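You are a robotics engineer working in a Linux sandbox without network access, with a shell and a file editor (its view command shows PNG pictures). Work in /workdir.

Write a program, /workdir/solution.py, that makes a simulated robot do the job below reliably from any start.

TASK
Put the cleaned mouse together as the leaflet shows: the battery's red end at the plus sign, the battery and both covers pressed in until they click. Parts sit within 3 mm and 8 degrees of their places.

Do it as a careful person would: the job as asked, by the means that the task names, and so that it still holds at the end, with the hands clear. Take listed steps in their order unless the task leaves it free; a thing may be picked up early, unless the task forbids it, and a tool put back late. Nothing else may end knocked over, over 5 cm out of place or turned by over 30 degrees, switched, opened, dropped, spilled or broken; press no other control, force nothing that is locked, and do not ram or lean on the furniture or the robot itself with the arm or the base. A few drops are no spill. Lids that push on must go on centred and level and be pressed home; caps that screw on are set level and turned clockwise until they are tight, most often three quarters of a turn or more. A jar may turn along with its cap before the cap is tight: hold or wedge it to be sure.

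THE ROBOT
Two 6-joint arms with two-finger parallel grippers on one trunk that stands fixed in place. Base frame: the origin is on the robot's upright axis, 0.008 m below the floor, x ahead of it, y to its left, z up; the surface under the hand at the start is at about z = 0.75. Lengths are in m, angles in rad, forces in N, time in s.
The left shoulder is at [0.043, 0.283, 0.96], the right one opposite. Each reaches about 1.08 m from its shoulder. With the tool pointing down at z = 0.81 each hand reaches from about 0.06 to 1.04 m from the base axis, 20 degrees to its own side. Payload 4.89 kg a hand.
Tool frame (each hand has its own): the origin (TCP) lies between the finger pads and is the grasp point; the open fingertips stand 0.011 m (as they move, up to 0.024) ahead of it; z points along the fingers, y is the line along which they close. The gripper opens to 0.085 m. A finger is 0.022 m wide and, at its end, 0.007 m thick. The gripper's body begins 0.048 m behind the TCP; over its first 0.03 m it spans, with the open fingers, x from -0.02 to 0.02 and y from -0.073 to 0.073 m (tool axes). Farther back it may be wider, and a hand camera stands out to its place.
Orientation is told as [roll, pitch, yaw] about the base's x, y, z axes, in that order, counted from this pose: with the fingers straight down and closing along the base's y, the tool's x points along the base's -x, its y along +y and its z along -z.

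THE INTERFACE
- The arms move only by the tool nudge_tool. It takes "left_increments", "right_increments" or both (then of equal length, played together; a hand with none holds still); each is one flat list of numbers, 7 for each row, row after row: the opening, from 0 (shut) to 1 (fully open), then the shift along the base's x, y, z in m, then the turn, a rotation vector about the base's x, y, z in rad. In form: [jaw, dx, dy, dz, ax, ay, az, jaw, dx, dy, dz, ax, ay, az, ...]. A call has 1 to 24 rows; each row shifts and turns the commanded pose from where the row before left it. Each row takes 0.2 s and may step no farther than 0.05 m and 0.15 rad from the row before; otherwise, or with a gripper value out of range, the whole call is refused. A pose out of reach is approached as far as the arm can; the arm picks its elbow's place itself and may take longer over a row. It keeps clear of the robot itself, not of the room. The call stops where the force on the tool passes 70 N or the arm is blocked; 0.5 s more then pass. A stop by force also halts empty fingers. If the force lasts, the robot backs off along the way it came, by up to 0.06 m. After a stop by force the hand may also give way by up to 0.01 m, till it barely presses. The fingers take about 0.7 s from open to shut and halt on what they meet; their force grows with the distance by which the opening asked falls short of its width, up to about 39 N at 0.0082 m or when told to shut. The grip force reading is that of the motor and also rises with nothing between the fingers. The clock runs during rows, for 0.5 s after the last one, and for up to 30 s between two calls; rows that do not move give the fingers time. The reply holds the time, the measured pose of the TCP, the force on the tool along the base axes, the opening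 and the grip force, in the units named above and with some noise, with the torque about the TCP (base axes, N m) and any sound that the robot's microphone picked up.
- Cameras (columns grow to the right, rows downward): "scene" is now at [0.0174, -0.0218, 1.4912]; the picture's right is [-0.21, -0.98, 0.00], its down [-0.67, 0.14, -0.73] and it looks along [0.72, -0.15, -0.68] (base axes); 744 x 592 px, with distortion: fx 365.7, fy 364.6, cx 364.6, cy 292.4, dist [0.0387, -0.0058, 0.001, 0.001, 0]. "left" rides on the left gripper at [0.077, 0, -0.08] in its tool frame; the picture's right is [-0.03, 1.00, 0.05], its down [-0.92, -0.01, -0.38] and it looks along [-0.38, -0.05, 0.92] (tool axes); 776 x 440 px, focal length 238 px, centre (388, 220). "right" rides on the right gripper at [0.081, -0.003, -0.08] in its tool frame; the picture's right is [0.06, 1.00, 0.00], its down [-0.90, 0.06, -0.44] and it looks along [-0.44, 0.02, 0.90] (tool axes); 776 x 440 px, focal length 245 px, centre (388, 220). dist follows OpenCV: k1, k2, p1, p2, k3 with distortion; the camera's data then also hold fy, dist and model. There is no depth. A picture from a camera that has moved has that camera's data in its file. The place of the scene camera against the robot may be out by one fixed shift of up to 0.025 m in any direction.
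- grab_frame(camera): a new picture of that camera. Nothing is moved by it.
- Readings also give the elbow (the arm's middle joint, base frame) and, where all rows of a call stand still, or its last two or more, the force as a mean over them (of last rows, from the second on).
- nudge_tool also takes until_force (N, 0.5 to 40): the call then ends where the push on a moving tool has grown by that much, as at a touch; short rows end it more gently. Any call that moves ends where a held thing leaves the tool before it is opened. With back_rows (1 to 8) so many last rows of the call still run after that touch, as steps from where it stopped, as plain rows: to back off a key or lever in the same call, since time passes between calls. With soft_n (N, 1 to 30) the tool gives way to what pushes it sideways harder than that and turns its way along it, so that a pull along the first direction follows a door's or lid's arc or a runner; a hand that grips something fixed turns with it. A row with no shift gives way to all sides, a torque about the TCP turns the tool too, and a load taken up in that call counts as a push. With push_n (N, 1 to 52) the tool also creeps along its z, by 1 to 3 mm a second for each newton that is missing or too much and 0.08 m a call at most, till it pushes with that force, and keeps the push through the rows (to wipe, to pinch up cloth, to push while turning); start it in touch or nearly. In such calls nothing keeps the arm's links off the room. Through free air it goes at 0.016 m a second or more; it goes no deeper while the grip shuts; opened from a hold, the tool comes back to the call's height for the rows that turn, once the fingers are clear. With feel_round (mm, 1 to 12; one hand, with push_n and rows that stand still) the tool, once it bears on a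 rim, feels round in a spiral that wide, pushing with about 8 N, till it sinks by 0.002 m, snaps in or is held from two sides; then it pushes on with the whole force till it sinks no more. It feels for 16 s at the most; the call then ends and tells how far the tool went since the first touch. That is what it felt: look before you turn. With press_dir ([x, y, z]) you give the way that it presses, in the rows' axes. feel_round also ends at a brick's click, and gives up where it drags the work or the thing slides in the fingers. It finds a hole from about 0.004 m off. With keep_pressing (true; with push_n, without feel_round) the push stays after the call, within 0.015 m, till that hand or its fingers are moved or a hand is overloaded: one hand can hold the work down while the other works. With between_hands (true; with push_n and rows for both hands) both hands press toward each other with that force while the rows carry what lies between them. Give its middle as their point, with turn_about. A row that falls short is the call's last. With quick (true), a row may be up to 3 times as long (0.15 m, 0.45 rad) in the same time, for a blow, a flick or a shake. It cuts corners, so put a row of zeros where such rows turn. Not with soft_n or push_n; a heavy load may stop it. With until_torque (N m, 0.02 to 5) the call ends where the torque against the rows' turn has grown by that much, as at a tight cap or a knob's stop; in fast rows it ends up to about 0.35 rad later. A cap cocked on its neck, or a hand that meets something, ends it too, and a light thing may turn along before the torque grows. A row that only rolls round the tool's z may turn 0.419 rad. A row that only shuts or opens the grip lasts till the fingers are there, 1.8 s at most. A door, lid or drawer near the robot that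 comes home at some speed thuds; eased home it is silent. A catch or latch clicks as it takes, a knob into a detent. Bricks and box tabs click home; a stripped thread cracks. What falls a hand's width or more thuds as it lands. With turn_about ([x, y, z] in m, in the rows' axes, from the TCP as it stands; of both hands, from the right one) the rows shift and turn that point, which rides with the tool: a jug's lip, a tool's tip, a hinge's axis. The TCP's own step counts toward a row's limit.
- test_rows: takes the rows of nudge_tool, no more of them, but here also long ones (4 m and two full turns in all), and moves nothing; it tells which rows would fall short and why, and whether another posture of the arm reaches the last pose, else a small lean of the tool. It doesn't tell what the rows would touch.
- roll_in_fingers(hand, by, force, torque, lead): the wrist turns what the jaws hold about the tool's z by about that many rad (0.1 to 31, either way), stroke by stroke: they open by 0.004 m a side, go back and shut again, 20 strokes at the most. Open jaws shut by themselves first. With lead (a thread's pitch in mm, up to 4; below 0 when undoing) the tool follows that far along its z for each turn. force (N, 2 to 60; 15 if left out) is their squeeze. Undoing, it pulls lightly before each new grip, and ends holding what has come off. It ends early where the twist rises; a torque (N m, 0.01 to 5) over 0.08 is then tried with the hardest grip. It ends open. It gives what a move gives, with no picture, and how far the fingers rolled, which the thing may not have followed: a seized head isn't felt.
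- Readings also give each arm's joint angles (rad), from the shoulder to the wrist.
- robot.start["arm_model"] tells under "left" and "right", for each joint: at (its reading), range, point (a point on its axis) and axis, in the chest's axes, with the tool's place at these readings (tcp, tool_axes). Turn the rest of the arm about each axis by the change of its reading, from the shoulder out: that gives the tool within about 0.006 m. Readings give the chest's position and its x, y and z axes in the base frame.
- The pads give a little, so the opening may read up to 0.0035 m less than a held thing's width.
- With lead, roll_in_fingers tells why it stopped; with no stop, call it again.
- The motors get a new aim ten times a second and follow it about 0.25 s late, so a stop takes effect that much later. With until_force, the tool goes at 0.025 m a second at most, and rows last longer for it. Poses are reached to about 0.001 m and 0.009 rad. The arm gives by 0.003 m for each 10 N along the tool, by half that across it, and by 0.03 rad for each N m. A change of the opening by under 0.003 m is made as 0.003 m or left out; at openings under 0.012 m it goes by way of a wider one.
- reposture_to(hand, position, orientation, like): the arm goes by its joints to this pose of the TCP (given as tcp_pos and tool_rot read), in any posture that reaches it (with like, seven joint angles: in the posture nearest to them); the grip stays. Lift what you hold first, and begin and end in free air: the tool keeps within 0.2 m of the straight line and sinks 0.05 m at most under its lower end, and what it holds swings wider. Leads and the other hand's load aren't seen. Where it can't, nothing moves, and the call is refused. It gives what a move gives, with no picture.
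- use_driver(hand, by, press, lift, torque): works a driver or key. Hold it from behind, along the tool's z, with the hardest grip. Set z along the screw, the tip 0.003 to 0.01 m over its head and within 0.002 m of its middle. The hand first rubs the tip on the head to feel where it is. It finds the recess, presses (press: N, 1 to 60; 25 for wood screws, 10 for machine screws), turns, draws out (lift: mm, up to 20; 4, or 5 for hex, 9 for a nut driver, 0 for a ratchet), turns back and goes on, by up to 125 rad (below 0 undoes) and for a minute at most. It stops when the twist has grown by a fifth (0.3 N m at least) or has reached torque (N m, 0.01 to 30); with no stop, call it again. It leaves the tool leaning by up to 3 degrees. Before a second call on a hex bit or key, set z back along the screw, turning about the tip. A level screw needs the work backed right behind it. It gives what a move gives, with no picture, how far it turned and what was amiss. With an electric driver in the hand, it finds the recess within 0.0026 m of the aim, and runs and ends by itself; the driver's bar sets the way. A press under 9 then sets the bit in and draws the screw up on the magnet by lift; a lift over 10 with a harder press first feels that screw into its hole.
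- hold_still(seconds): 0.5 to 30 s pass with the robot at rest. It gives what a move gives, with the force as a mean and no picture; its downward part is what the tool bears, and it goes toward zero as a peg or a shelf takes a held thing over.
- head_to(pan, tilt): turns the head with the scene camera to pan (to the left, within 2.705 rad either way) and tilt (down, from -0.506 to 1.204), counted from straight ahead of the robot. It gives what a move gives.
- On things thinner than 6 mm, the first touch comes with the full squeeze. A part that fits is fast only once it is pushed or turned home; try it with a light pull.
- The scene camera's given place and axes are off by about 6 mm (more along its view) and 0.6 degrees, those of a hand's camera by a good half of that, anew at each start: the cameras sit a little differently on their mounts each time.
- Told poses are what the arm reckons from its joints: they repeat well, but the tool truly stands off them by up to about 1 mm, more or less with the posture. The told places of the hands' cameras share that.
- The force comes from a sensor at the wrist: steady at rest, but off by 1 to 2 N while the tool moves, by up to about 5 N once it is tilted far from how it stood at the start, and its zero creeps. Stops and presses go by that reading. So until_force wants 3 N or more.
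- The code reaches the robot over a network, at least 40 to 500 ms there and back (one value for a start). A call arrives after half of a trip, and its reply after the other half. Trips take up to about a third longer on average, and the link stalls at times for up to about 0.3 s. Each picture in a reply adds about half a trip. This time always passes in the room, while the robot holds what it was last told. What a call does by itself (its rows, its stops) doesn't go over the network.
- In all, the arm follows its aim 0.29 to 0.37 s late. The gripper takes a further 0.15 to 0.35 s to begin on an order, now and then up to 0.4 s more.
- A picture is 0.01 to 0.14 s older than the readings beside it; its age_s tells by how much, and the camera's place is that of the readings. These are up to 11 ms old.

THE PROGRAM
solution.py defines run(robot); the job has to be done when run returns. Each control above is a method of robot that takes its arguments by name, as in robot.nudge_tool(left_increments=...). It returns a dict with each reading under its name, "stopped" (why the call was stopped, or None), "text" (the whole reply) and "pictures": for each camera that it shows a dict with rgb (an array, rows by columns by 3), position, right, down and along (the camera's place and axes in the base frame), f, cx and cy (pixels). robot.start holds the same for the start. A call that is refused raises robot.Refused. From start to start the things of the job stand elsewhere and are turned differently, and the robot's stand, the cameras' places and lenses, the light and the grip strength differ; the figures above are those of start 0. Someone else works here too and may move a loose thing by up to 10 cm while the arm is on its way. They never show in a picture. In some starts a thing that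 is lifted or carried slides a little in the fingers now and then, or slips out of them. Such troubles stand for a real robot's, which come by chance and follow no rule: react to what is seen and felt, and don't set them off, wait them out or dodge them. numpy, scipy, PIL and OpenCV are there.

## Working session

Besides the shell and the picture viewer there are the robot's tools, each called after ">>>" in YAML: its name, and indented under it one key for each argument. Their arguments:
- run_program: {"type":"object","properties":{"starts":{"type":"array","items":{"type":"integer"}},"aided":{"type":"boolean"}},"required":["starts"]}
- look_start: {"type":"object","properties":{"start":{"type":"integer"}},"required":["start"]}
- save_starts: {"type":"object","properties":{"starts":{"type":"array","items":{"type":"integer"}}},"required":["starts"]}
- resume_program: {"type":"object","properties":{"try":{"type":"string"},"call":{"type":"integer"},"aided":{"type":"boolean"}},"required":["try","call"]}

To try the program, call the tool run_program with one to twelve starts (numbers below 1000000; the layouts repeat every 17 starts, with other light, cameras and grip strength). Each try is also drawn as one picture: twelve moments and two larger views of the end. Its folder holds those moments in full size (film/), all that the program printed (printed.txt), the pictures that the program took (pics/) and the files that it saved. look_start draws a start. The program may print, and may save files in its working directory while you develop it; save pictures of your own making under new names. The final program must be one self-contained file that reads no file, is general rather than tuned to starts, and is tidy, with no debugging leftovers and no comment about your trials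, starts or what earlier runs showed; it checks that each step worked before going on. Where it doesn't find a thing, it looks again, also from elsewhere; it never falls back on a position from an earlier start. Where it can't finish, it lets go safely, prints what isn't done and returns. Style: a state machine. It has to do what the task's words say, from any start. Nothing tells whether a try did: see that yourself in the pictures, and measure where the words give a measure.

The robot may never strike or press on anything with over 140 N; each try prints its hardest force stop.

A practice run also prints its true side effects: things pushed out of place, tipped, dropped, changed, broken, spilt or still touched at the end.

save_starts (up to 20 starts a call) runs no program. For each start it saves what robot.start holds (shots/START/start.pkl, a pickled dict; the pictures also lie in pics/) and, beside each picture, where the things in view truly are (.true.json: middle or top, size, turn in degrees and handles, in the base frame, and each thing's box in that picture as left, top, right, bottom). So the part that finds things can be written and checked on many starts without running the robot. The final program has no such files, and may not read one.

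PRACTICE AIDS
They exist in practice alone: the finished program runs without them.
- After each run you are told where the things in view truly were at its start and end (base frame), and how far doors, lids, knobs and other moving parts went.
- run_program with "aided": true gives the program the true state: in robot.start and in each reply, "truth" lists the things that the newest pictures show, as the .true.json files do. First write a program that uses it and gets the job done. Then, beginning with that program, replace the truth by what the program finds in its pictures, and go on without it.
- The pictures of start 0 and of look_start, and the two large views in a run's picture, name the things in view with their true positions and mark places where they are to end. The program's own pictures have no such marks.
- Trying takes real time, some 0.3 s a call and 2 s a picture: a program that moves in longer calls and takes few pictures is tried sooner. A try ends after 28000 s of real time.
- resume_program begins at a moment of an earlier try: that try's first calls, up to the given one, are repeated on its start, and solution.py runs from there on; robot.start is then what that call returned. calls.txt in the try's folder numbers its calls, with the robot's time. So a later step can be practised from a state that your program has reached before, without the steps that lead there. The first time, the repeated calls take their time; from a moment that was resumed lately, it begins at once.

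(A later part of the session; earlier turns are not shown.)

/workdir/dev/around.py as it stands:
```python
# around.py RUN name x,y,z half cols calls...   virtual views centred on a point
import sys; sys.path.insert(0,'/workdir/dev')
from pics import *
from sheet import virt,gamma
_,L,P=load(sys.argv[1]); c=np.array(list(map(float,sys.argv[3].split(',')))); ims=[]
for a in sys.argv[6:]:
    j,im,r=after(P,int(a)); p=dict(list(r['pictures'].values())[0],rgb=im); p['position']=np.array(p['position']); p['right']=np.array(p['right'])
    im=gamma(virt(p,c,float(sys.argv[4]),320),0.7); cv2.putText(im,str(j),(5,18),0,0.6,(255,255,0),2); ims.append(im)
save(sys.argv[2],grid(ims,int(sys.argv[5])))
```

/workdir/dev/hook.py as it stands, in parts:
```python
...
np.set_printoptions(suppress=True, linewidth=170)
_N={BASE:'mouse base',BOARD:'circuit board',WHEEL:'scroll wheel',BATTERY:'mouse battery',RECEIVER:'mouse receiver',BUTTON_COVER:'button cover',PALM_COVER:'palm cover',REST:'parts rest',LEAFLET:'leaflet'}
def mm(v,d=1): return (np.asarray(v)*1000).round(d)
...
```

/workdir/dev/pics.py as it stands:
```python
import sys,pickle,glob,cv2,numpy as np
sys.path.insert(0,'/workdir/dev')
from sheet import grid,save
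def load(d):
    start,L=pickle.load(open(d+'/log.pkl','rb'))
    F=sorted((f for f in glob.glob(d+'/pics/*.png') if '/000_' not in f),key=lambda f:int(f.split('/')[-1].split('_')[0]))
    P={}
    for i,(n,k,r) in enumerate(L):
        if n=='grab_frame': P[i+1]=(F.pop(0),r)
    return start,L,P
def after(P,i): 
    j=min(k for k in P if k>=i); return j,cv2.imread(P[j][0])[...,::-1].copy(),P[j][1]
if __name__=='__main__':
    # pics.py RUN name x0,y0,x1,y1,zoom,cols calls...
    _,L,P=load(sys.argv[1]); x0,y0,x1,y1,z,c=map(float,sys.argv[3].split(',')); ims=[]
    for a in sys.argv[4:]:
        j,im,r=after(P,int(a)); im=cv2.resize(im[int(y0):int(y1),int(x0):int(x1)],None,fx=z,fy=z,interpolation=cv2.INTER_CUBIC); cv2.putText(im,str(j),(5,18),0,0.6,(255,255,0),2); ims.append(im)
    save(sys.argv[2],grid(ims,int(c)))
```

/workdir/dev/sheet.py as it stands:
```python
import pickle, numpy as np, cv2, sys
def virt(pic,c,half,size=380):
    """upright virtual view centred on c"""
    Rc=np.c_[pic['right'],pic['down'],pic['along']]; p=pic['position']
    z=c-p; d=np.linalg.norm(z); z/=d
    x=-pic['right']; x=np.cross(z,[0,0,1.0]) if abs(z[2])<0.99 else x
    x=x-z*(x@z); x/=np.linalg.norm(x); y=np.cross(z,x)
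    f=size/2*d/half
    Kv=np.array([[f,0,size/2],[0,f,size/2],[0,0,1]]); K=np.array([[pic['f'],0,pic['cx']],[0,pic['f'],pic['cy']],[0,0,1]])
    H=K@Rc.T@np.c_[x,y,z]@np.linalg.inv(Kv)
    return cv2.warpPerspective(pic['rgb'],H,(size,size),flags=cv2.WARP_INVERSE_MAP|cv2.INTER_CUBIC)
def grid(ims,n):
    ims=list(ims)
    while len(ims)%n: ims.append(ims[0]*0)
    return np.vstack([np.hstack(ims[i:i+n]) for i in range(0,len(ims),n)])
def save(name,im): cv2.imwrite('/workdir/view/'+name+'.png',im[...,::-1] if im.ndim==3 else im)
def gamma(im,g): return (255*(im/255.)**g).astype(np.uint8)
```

```bash
cd /workdir && grep -A30 Traceback runs/016_start25/printed.txt | grep -v "^ *$" | tail -8 | cut -c1-160; echo ---27; awk '/^RECOVER button/,/^INSERT button/' runs/016_start27/printed.txt | grep "load\|find button\|plan" | sed 's/  */ /g; s/button cover//; s/ goal.*//; s/ open [0-9.]*//' | cut -c1-110 | head -34; echo ---24; grep -n "find scroll" runs/016_start24/printed.txt | head -4 | cut -c1-130
```

```text
    return sum(traces, [self.things[kind]])
  File "solution.py", line 1206, in <genexpr>
    traces = (trace(self.things[kind], up, views, self.table, self.others(kind, *self.lost)) for up in sides)
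              ~~~~~^^^^^^^^^^^^^^^^^^^^^^^^^^^^^^^^^^^^^^^^^^^^^^^^^^^^^^^^^^^^^^^^^^^^^^^^^
  File "solution.py", line 872, in trace
    busy = ndimage.uniform_filter(abs(edges), 21)[15:-15, 15:-15]
           ~~~~~~~~~~~~~~~~~~~~~~~~~~~~~~~~~~~~~~^^^^^^^^^^^^^^^^
IndexError: too many indices for array: array is 0-dimensional, but 2 were indexed
---27
 load GONE
 find  [781. -30. 760.] tilt 16 n 3 sup 0.90 err [-0.9 0.3 0.4] yaw -0 (true tilt 15) 2.2s
 plan  left cost 3.1 SEAT w 57.7 tilt 16/0 tip [15.1 0. 1.3]
 load sup 0.92 d [-0.2 0.1 -1.3 -1.9 -2.8 5.6] gap 58.4 err [-1.2 0.7 0.8] yaw 1 (true tilt 15)
 load sup 0.94 d [-0.2 0. -0. -2.2 0.1 2.2] gap 58.4 err [-1.3 0.5 1. ] yaw 0 (true tilt 1)
 plan  none 0.0s
 load sup 0.95 d [ 0. 0. 0.3 -0.7 -1.3 0.5] gap 58.4 err [-1. 1. 0.1] yaw 0 (true tilt 14)
 plan  left cost 2.8 SEAT w 57.7 tilt 15/0 tip [15.1 0. 1.3]
 find  [782. -30. 760.] tilt 16 n 3 sup 0.88 err [-1.3 0.8 0.2] yaw -0 (true tilt 15) 1.9s
 plan  left cost 3.3 SEAT w 57.7 tilt 16/0 tip [15.1 0. 1.3]
 load sup 0.89 d [ -0.1 0.1 -1.8 0.3 -12.7 -6.5] gap 58.4 err [-1. 0.3 0.6] yaw -0 (true tilt 13)
 load sup 0.93 d [-0. -0.1 -0. -0.7 -7.5 -2.9] gap 58.4 err [-0.7 0.9 1.1] yaw -0 (true tilt 3)
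 plan  none 0.0s
 load sup 0.95 d [ 0. -0. 0.4 0.2 -5.2 -1.4] gap 58.4 err [-0.2 0.7 1. ] yaw 0 (true tilt 13)
 plan  left cost 2.6 SEAT w 57.7 tilt 15/0 tip [15.1 0. 1.3]
 find  [782. -30. 760.] tilt 16 n 3 sup 0.90 err [-1.3 0.7 0.3] yaw 0 (true tilt 16) 1.9s
 plan  left cost 3.3 SEAT w 57.7 tilt 16/0 tip [15.1 0. 1.3]
 load sup 0.88 d [ -0. 0.1 -1.9 1.1 -12.8 -1.6] gap 58.4 err [-0.8 0.3 0.5] yaw 0 (true tilt 14)
 load sup 0.93 d [-0. -0. -0. 1.6 -7.2 0. ] gap 58.4 err [-0.7 0.1 0.2] yaw 0 (true tilt 3)
 plan  none 0.0s
 load sup 0.94 d [ 0.1 0. 0.3 1.8 -4.4 0. ] gap 58.4 err [-0.9 0.7 0.2] yaw 0 (true tilt 14)
 plan  left cost 2.7 SEAT w 57.7 tilt 15/0 tip [15.1 0. 1.3]
 find  [782. -30. 760.] tilt 16 n 3 sup 0.90 err [-0.9 0.9 0. ] yaw -0 (true tilt 15) 2.0s
 plan  left cost 3.2 SEAT w 57.7 tilt 16/0 tip [15.1 0. 1.3]
 load sup 0.93 d [-0. 0.1 -1.5 -1.4 -5. 0.9] gap 58.4 err [-0.6 0.2 0.2] yaw -0 (true tilt 15)
 load sup 0.96 d [ 0. 0. -0.2 -0.9 -0.9 0.6] gap 58.4 err [-0.5 1.1 0.8] yaw -0 (true tilt 1)
 plan  none 0.0s
 load sup 0.96 d [ 0.1 0. 0.2 -0.1 0. -0.4] gap 58.4 err [-0.9 0.1 -0.2] yaw -0 (true tilt 15)
 plan  left cost 3.1 SEAT w 57.7 tilt 15/0 tip [15.1 0. 1.3]
 find  [782. -31. 760.] tilt 16 n 3 sup 0.90 err [-1.3 0.3 0.5] yaw -0 (true tilt 15) 1.8s
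 plan  left cost 3.3 SEAT w 57.7 tilt 8/7 tip [15.3 0. 3. ]
 load sup 0.88 d [ -0.1 0.2 -1.6 -3.2 -12.7 1.4] gap 58.4 err [-1.2 0.4 0.6] yaw -0 (true tilt 14)
 load sup 0.94 d [-0.1 0. 0.1 -3.5 -7.4 0.4] gap 58.4 err [-1. 0.5 0.8] yaw 0 (true tilt 5)
 plan  none 0.0s
---24
13:    find scroll wheel [771.  29. 752.] tilt 1 n 3 sup 0.16 err [0.6 1.4 0.9] yaw -0 (true tilt 0) 0.5s
51:    find scroll wheel [770.  29. 752.] tilt 1 n 3 sup 0.18 err [0.3 1.5 1.5] yaw -1 (true tilt 0) 0.5s
54:    find scroll wheel [770.  29. 752.] tilt 1 n 4 sup 0.79 err [-0.3  1.2  1. ] yaw -2 (true tilt 0) 0.7s
57:    find scroll wheel [770.  29. 751.] tilt 1 n 3 sup 0.95 err [-0.1  0.6  0.2] yaw -0 (true tilt 0) 0.6s
```

```bash
cd /workdir && export OMP_NUM_THREADS=1; for s in 24 25; do c=$(grep -m1 "^RECOVER receiver" runs/016_start$s/printed.txt | sed 's/.*#\([0-9]*\).*/\1/'); p=$([ $s = 24 ] && echo 0.781,-0.084,0.753 || echo 0.776,-0.178,0.752); echo $c; python3 dev/around.py runs/016_start$s r$s $p 0.035 4 $((c+2)) $((c+5)) $((c+7)) $((c+9)); done; python3 -c "
import cv2,numpy as np
cv2.imwrite('view/a.png',np.vstack([cv2.imread('view/r24.png'),cv2.imread('view/r25.png')]))"
```

```text
333
300
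```

View /workdir/view/a.png

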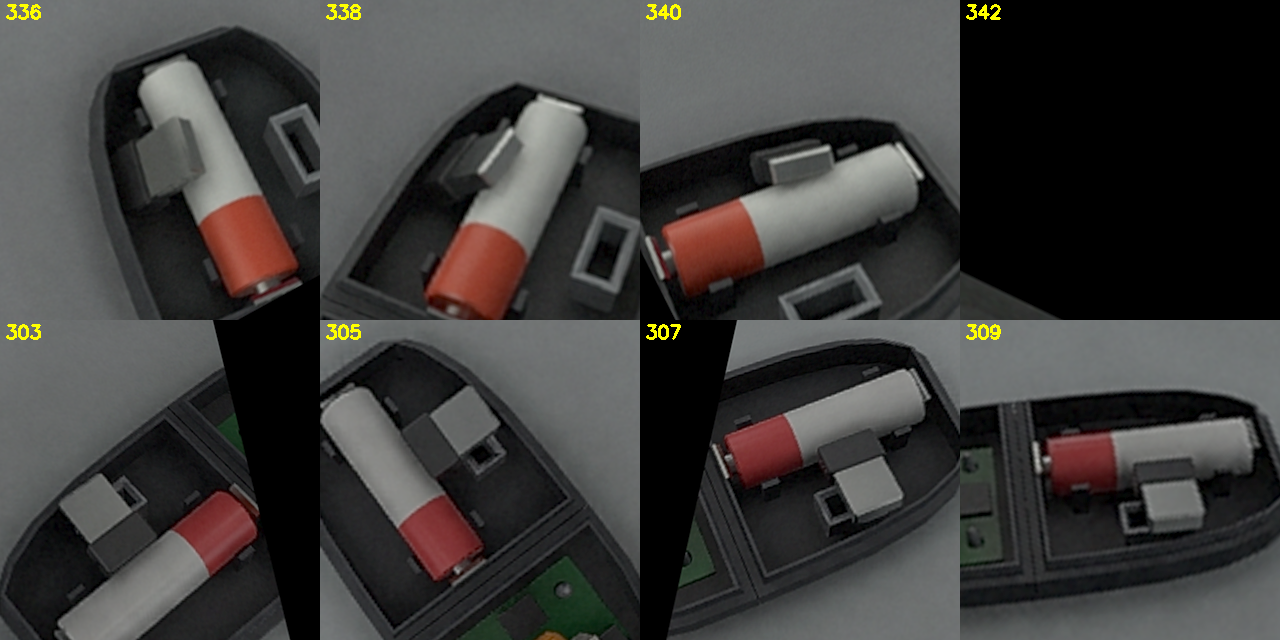

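```bash
cd /workdir && cat build.sh && wc -l src/*
```

```text
#!/bin/bash
# ./build.sh [dev]
cd /workdir
cat src/a_geom.py src/b_models.py src/c_vision.py src/d_robot.py src/e_scene.py src/f_plan.py src/g_job.py > solution.py
[ "$1" = dev ] && sed "s/^DROPS=0/DROPS=${2:-0}/" dev/hook.py >> solution.py
python3 -c "import solution" && wc -l solution.py; rm -rf __pycache__
python3 dev/lint.py solution.py
  261 src/a_geom.py
  284 src/b_models.py
  400 src/c_vision.py
  190 src/d_robot.py
  143 src/e_scene.py
  212 src/f_plan.py
  402 src/g_job.py
 1892 total
```

```bash
cd /workdir && cat src/g_job.py
```

```text
# ---------------------------------------------------------------------------------------------
# The state machine
# ---------------------------------------------------------------------------------------------

State = enum.Enum("State", "SURVEY LOCATE CALIBRATE CHOOSE PICK CARRY SET_DOWN INSERT PRESS CHECK "
                           "RECOVER GIVE_UP FINISH DONE")


class Job:
    """Each state is the method of the same name, and returns the next state."""

    MOST_VISITS = collections.defaultdict(lambda: 60, {State.SURVEY: 6, State.CALIBRATE: 5, State.PICK: 12})
    TRIES = np.array([(0, 0, 0), (0, 1, 0), (0, -1, 0), (-1.3, 0, 0), (1.3, 0, 0)]) * MM  # aims beside a seat

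    def __init__(self, robot):
        self.robot = robot
        self.hands = [Hand(robot, "left"), Hand(robot, "right")]
        self.scene = Scene()
        self.planner = Planner(self.scene)
        self.hand = self.hands[0]  # the hand at work; the other one is parked
        self.kind = BASE  # the thing being worked on
        self.plan = None
        self.taken_from = None
        self.load_backing = 0.0
        self.misses = 0
        self.presses = 0
        self.felt_home = False
        self.located = set()  # things measured since the last pick, each with the hand that saw it
        self.overview = []
        self.doubted = collections.defaultdict(list)
        self.visits = collections.Counter()

    def run(self):
        state = State.SURVEY
        while state is not State.DONE:
            self.visits[state, self.kind] += 1
            if self.visits[state, self.kind] > self.MOST_VISITS[state]:
                state = State.GIVE_UP
            try:
                state = getattr(self, state.name.lower())()
            except (Blocked, self.robot.Refused):
                state = {State.GIVE_UP: State.FINISH, State.FINISH: State.DONE}.get(state, State.RECOVER)

    # ----- steps that several states take

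    def nearest_hand(self, kind):
        return min(self.hands, key=lambda hand: hand.arm.distance(self.scene.things[kind].middle))

    def travel(self, goal):
        self.hand.glide(self.planner.route(self.hand, goal), 0.02 if self.hand.load else 0.045)

    def park(self, hand):
        rest = Pose(TOOL_DOWN, (0.5, 0.6 * hand.side, TABLE_HEIGHT + 0.25))
        if length(hand.pose.p - rest.p) > 0.02:
            hand.glide(self.planner.route(hand, rest))

    def use(self, hand):
        self.park(next(other for other in self.hands if other is not hand))
        self.hand = hand

    def height_over(self, pose):
        return self.hand.pose.p[2] - pose.p[2]

    def look_from(self, poses):
        views = []
        if not self.hand.load:
            self.hand.jaw = FULL_GAP
        for pose in poses:
            self.travel(pose)
            views.append(self.hand.look())
        return views

    def search(self, kinds):
        """Find lost things in the pictures of the last survey."""
        for kind in (kind for kind in kinds if kind in self.scene.lost and self.overview):
            body, _, backing = self.scene.find(kind, self.overview, self.doubted[kind])
            if backing > 0.3:
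                sunk = max(self.scene.table - body.bottom, 0) * self.scene.measured
                self.scene.note(kind, body.at(body.pose.shifted(sunk * Z)))

    def measure(self, kind, like):
        """Measure a thing from close by, following it if it has moved. No pictures mean it is lost."""
        scene, likeliest = self.scene, self.scene.things[kind].middle
        for roll, farthest in ((0, 0.11), (0, 0.18), (1.5, 0.11), (-1.5, 0.15)):
            place = likeliest
            for distance in (farthest, 0.11):
                views = self.look_from(self.planner.close_looks(self.hand, place, turn(roll * Z) @ like, distance))
                body, count, backing = scene.find(kind, views)
                if backing < 0.35 or (count < 2 and length(body.middle - place) > 0.2):
                    break
                if backing > 0.5 and count > 1:
                    if length(body.middle - place) < 0.03:
                        scene.note(kind, body)
                        return views
                    likeliest = body.middle
                place = body.middle
        self.doubted[kind].append(scene.things[kind].middle)
        scene.lost |= set(COVERS if kind in COVERS else [kind]) - set(scene.seated)
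        return []

    def load_is_there(self):
        """Measure how the load sits in the fingers; if it is gone, expect it on the table below."""
        scene, hand, load = self.scene, self.hand, self.hand.bodies(self.hand.pose)[1]
        if hand.gap < hand.jaw + 1.2 * MM:
            scene.things[self.kind] = load.at(load.pose.shifted(Z * (scene.table - load.bottom)))
            scene.lost.add(self.kind)
            hand.load = None
            return False
        if self.kind is RECEIVER and load.clearance([scene.things[BASE]], 0.03) < 0.03:
            return True  # its bare steel mirrors the black base, so a picture would mislead
        view, others = View(hand, hand.picture(), of_load=True), scene.others()
        guess = hand.bodies(view.tool)[1]
        if self.kind in COVERS:
            share = round(min(hand.gap / hand.load_width, 1), 3)
            guess.shape = self.kind.squeezed(abs(hand.load.pose.R[1]).argmax(), share)
        fits = [refine(guess, [view], others, spreads, reaches, view.tool.R)
                for spreads, reaches in ((HELD_FAST, (4, 3, 2)), (SLIPPED, (16, 8, 8, 6, 4, 3, 2)))]
        backings = [support(fit, [view], others) for fit in fits]
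        slipped = int(backings[1] > backings[0] + 0.12)
        hand.load, self.load_backing = load.at(view.tool.inverse() @ fits[slipped].pose), backings[slipped]
        return True

    def withdraw(self):
        """Draw the open fingers back along themselves, slowly at first."""
        poses = [self.hand.aim @ Pose(p=-back * MM * Z) for back in (3, 7, 13, 30)]
        if self.hand.follow(poses):
            self.hand.glide(poses[-1:])

    def let_go(self):
        hand = self.hand
        self.scene.things[self.kind] = hand.bodies(hand.pose)[1]
        hand.load = None
        hand.open_to(release_gap(hand.load_width))
        self.withdraw()

    def lift(self):
        """Lift the load and tell the next state. A part that brings the base along has caught in it."""
        scene, hand, start = self.scene, self.hand, self.hand.pose
        on_base = self.kind.press and hand.bodies(start)[1].clearance([scene.things[BASE]], 2 * MM) < 2 * MM
        hand.glide([start.shifted(0.025 * Z)], 0.007)
        if not self.load_is_there():
            return State.LOCATE
        if on_base and scene.has_risen(BASE, hand.look(), hand.pose.p - start.p):
            hand.glide([start], 0.005)
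            self.let_go()
            return State.PRESS
        return State.CARRY

    def clicks(self):
        return sum(hand.clicks for hand in self.hands)

    def has_clicked(self, kind):
        return kind in CLICKING[:max(self.clicks(), 0)]

    def push(self, kind):
        """Bear on a part with the fingertips, harder and harder until it is home. Tells if it felt so."""
        options = [(*self.planner.pressing(kind, hand), hand) for hand in self.hands if hand.calibrated]
        _, home, hand = min(options, key=lambda option: option[0] + 2 * (option[2] is not self.hand))
        self.use(hand)
        hand.jaw = kind.press.gap * MM
        self.travel(home.shifted(Z * (kind.proud + 0.008)))
        if not self.scene.is_still_there(BASE, hand.look()):
            return False
        clicks, unloaded = self.clicks(), hand.force
        touched = hand.feel(-Z * (kind.proud + 0.013), 4)
        for _ in range(10 * touched):
            done = self.clicks() > clicks if kind in CLICKING else self.height_over(home) < 1.2 * MM
            if done or length(hand.force - unloaded) > 50:
                break
            hand.follow([hand.aim.shifted(-4 * MM * Z)] * 2, 2 * MM)
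        felt_home = touched and self.height_over(home) < 2 * MM
        if hand.follow([hand.pose], 0.006):
            hand.glide([hand.pose])
        self.withdraw()
        return felt_home

    def review(self, like):
        """Measure the base and strike off the parts that are not seen in their seats. Tells if it was found."""
        scene = self.scene
        self.located.clear()
        views = self.measure(BASE, like)
        hidden = [RECEIVER] + [BOARD, WHEEL] * (BUTTON_COVER in scene.seated) + [BATTERY] * (PALM_COVER in scene.seated)
        for part in scene.seated:
            if part not in hidden and sum(view.shows(scene.seat(part).middle) for view in views) > 1:
                body, backing = scene.inspect(part, views)
                if backing < 0.4 or not scene.is_in_seat(part, body, 2 * MM if self.has_clicked(part) else part.proud):
                    scene.set_seated(part, False)
        return bool(views)

    def best_plan(self, kind, hands, may_seat):
        """The cheapest way to seat a part, or else to set it down where it is easier to take."""
        def best(plans):
            return min(filter(None, plans), default=None,
                       key=lambda plan: plan.cost + (plan.hand is not self.hand) + (not plan.hand.calibrated))

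        detour = 5.0 * (1 + self.visits[State.SET_DOWN, kind])
        body = self.hand.bodies(self.hand.pose)[1] if self.hand.load else self.scene.things[kind]
        plans = [self.planner.transfer(kind, body, hand, [(self.scene.seat(kind).pose, 0)], True)
                 for hand in hands if may_seat]
        if not any(plan and plan.cost < detour for plan in plans):
            for hand in hands:
                users = self.hands if kind is BASE else [hand, self.nearest_hand(BASE)]
                goals = [(pose, cost + detour) for pose, cost in self.planner.resting_goals(kind, body, users)]
                plans.append(goals and self.planner.transfer(kind, body, hand, goals, False))
        return best(plans)

    def errands(self, loose):
        """What might be taken next, most pressing first, each with whether it may go to its seat."""
        def near(kinds, body, gap):
            return [kind for kind in kinds if kind not in self.scene.lost and things[kind].clearance([body], gap) < gap]

        things, base = self.scene.things, self.scene.things[BASE]
        awkward = self.nearest_hand(BASE).arm.distance(base.corners).max() > 0.91 or near([REST, LEAFLET], base, 0.02)
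        move_base = bool(awkward) and self.visits[State.SET_DOWN, BASE] < 3
        aside = near(loose if move_base else loose[1:], base, 0.02 if loose[0] is BUTTON_COVER else 0.004)
        hemming = [] if loose[0] in self.scene.lost else near([*loose[1:], BASE], things[loose[0]], 0.03)
        return [*((kind, False) for kind in aside + [BASE] * move_base), (loose[0], True),
                *((kind, False) for kind in hemming)]

    # ----- the states

    def survey(self):
        """Picture the whole table with both hands, from other places each time."""
        rounds = self.visits[State.SURVEY, self.kind]
        aside, roll = [(0, 0), (0.1, 0.6), (-0.1, -0.6), (0.2, 0), (-0.05, 1.5), (0.05, -1.5)][rounds - 1]
        rotation = turn(-0.2 * Y) @ turn(roll * Z) @ TOOL_DOWN
        self.overview = []
        for hand in sorted(self.hands, key=lambda hand: hand is self.hand):
            self.use(hand)
            self.overview += self.look_from(Pose(rotation, (x, (y + aside) * hand.side, TABLE_HEIGHT + 0.23))
                                            for x, y in ((0.7, 0.4), (0.7, 0.08), (0.84, 0.12), (0.84, 0.4)))
        self.search([LEAFLET, BASE])
        if BASE in self.scene.lost or (LEAFLET in self.scene.lost and rounds < 3):
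            return State.SURVEY
        if self.scene.measured:
            return State.CHECK if self.kind in self.scene.seated else State.CHOOSE
        self.scene.table = self.scene.things[BASE].bottom
        self.use(self.nearest_hand(BASE))
        return State.LOCATE

    def locate(self):
        """Measure the thing to be taken, and what stands around it."""
        views = self.measure(self.kind, self.plan.tool.R if self.plan else TOOL_DOWN)
        if not views:
            return State.SURVEY
        if not self.hand.calibrated:
            return State.CALIBRATE
        self.scene.update_around(self.kind, views)
        self.located.add((self.kind, self.hand))
        return State.CHOOSE

    def calibrate(self):
        """Picture a thing from all sides to learn where this hand's camera truly sits."""
        scene, hand, body = self.scene, self.hand, self.scene.things[self.kind]
        views, others = self.look_from(self.planner.varied_looks(hand, body.middle)), scene.others(self.kind)
        if views:
            spreads = LEVEL if self.kind is BASE else ANYHOW
            body = fit_camera(body, views, others, spreads, 1e-6 if scene.measured else 0.03)
            hand.calibrated = support(body, views, others) > 0.45
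        if not hand.calibrated:
            hand.mount_error = Pose()
            return State.LOCATE
        scene.note(self.kind, body)
        if not scene.measured:
            scene.table, scene.scale, scene.measured = body.pose.p[2], body.scale, True
        return State.CHOOSE

    def choose(self):
        """Decide what to take next, with which hand and how."""
        scene = self.scene
        loose = scene.loose
        if not loose:
            return State.FINISH
        self.search([REST, *sorted(loose, key=lambda part: -part.patch_area)])
        for self.kind, may_seat in self.errands(loose):
            kind = self.kind
            if self.scene.lost & {kind, BASE}:
                return State.SURVEY
            self.plan = self.best_plan(kind, self.hands, may_seat)
            hand = self.plan.hand if self.plan else self.nearest_hand(kind)
            if (kind, hand) not in self.located:
                self.use(hand)
                self.overview = []
                return State.LOCATE
            if may_seat and self.presses < 3 and scene.is_in_seat(kind, scene.things[kind], kind.proud):
                return State.PRESS
            if self.plan:
                self.use(hand)
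                return State.PICK
        return State.GIVE_UP

    def pick(self):
        """Close in on the thing, making sure that it has not moved, grip it and lift it."""
        scene, hand, plan, kind = self.scene, self.hand, self.plan, self.kind
        self.located.clear()
        hand.jaw = plan.opening
        self.travel(plan.tool @ Pose(p=-0.03 * Z))
        if not scene.is_still_there(kind, hand.look()):
            return State.CHOOSE
        if hand.feel(plan.tool.p - hand.aim.p, 4, 2.5 * MM):
            hand.glide([hand.pose @ Pose(p=-0.7 * MM * Z)])
        if length(hand.pose.p - plan.tool.p) < 2.5 * MM and scene.is_still_there(kind, hand.look()):
            hand.open_to(plan.width - 6 * MM)
            if -4 * MM < hand.gap - plan.width < 2 * MM:
                body = scene.things.pop(kind)
                hand.load = body.at(plan.grasp.inverse().shifted(plan.tool.local(hand.pose.p) * [-1, 0, -1]))
                hand.load_width = plan.width
                self.taken_from, self.misses, self.presses = hand.pose, 0, 0
                return self.lift()
            hand.open_to(plan.opening)
        self.withdraw()
        return State.CHOOSE

    def carry(self):
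        """Bring the load over its goal, planned anew for where the base is and how the load is held."""
        hand, plan = self.hand, self.plan
        may_seat = (plan.seating and self.misses < len(self.TRIES) and self.review((plan.goal @ plan.grasp).R)
                    and self.scene.loose[0] is self.kind)
        if may_seat and not self.load_is_there():
            return State.LOCATE
        better = self.best_plan(self.kind, [hand], may_seat and self.load_backing > 0.3)
        grasp = hand.load.pose.inverse()
        put_back = plan._replace(grasp=grasp, goal=self.taken_from @ hand.load.pose, seating=False)
        plan = self.plan = better or put_back
        hand.load = hand.load.at(plan.grasp.inverse())
        way_in = (self.kind.lead * Z - self.kind.stand_off * plan.goal.R[:, 0]) * plan.seating
        self.travel((plan.goal @ plan.grasp).shifted(way_in + 0.01 * Z))
        return State.INSERT if plan.seating else State.SET_DOWN

    def set_down(self):
        """Lower the load until the table bears it."""
        if not self.load_is_there():
            return State.LOCATE
        self.hand.feel(-0.02 * Z, 3.5)
        self.let_go()
        return State.CHOOSE

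    def insert(self):
        """Line the part up over its seat, lower it in, and let go only if it went in."""
        scene, hand, kind = self.scene, self.hand, self.kind
        if not self.load_is_there():
            return State.LOCATE
        if not scene.is_still_there(BASE, hand.look()):
            return State.CARRY
        seat = scene.seat(kind).pose
        home = seat @ Pose(p=self.TRIES[self.misses] - 0.1 * kind.stand_off * X) @ hand.load.pose.inverse()
        hand.settle(home.shifted(Z * kind.lead))
        hand.feel(-Z * (kind.lead + 5 * MM), 5)
        if self.height_over(home) > kind.proud:
            self.misses += 1
            return self.lift()
        self.let_go()
        return State.PRESS

    def press(self):
        """Push the part home. If a click is still missing, the part before it may have sprung out."""
        kind = self.kind
        self.presses += 1
        self.felt_home = not kind.press or self.push(kind)
        if self.felt_home and kind in COVERS and not self.has_clicked(kind):
            self.push(CLICKING[CLICKING.index(kind) - 1])
        return State.CHECK

    def check(self):
        """See that the part is in its place, and that the earlier ones are still in theirs."""
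        scene, kind = self.scene, self.kind
        scene.set_seated(kind, True)
        if not self.review(self.hand.pose.R):
            return State.SURVEY
        in_place, fast = kind in scene.seated, self.has_clicked(kind) or (self.felt_home and kind not in CLICKING)
        scene.set_seated(kind, in_place and fast)
        if in_place and not fast and self.presses < 3:
            return State.PRESS
        return State.CHOOSE

    def recover(self):
        """Rise clear after a move was stopped, and take stock."""
        hand = self.hand
        hand.glide([hand.pose.shifted(0.02 * Z)], 0.01)
        self.located.clear()
        if hand.load:
            return State.CARRY if self.load_is_there() else State.LOCATE
        return State.CHOOSE if self.scene.measured else State.SURVEY

    def give_up(self):
        """Put down whatever is still held, where it was taken from."""
        if self.hand.load:
            self.travel(self.taken_from.shifted(0.01 * Z))
            self.set_down()
        return State.FINISH

    def finish(self):
        """Tell how things stand and take both hands clear."""
        missing = [part.name for part in PARTS if part not in self.scene.seated]
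        print(f"Not done: {', '.join(missing)} not in place." if missing else "The mouse is put together.")
        for hand in self.hands:
            self.park(hand)
        return State.DONE


def run(robot):
    Job(robot).run()
```

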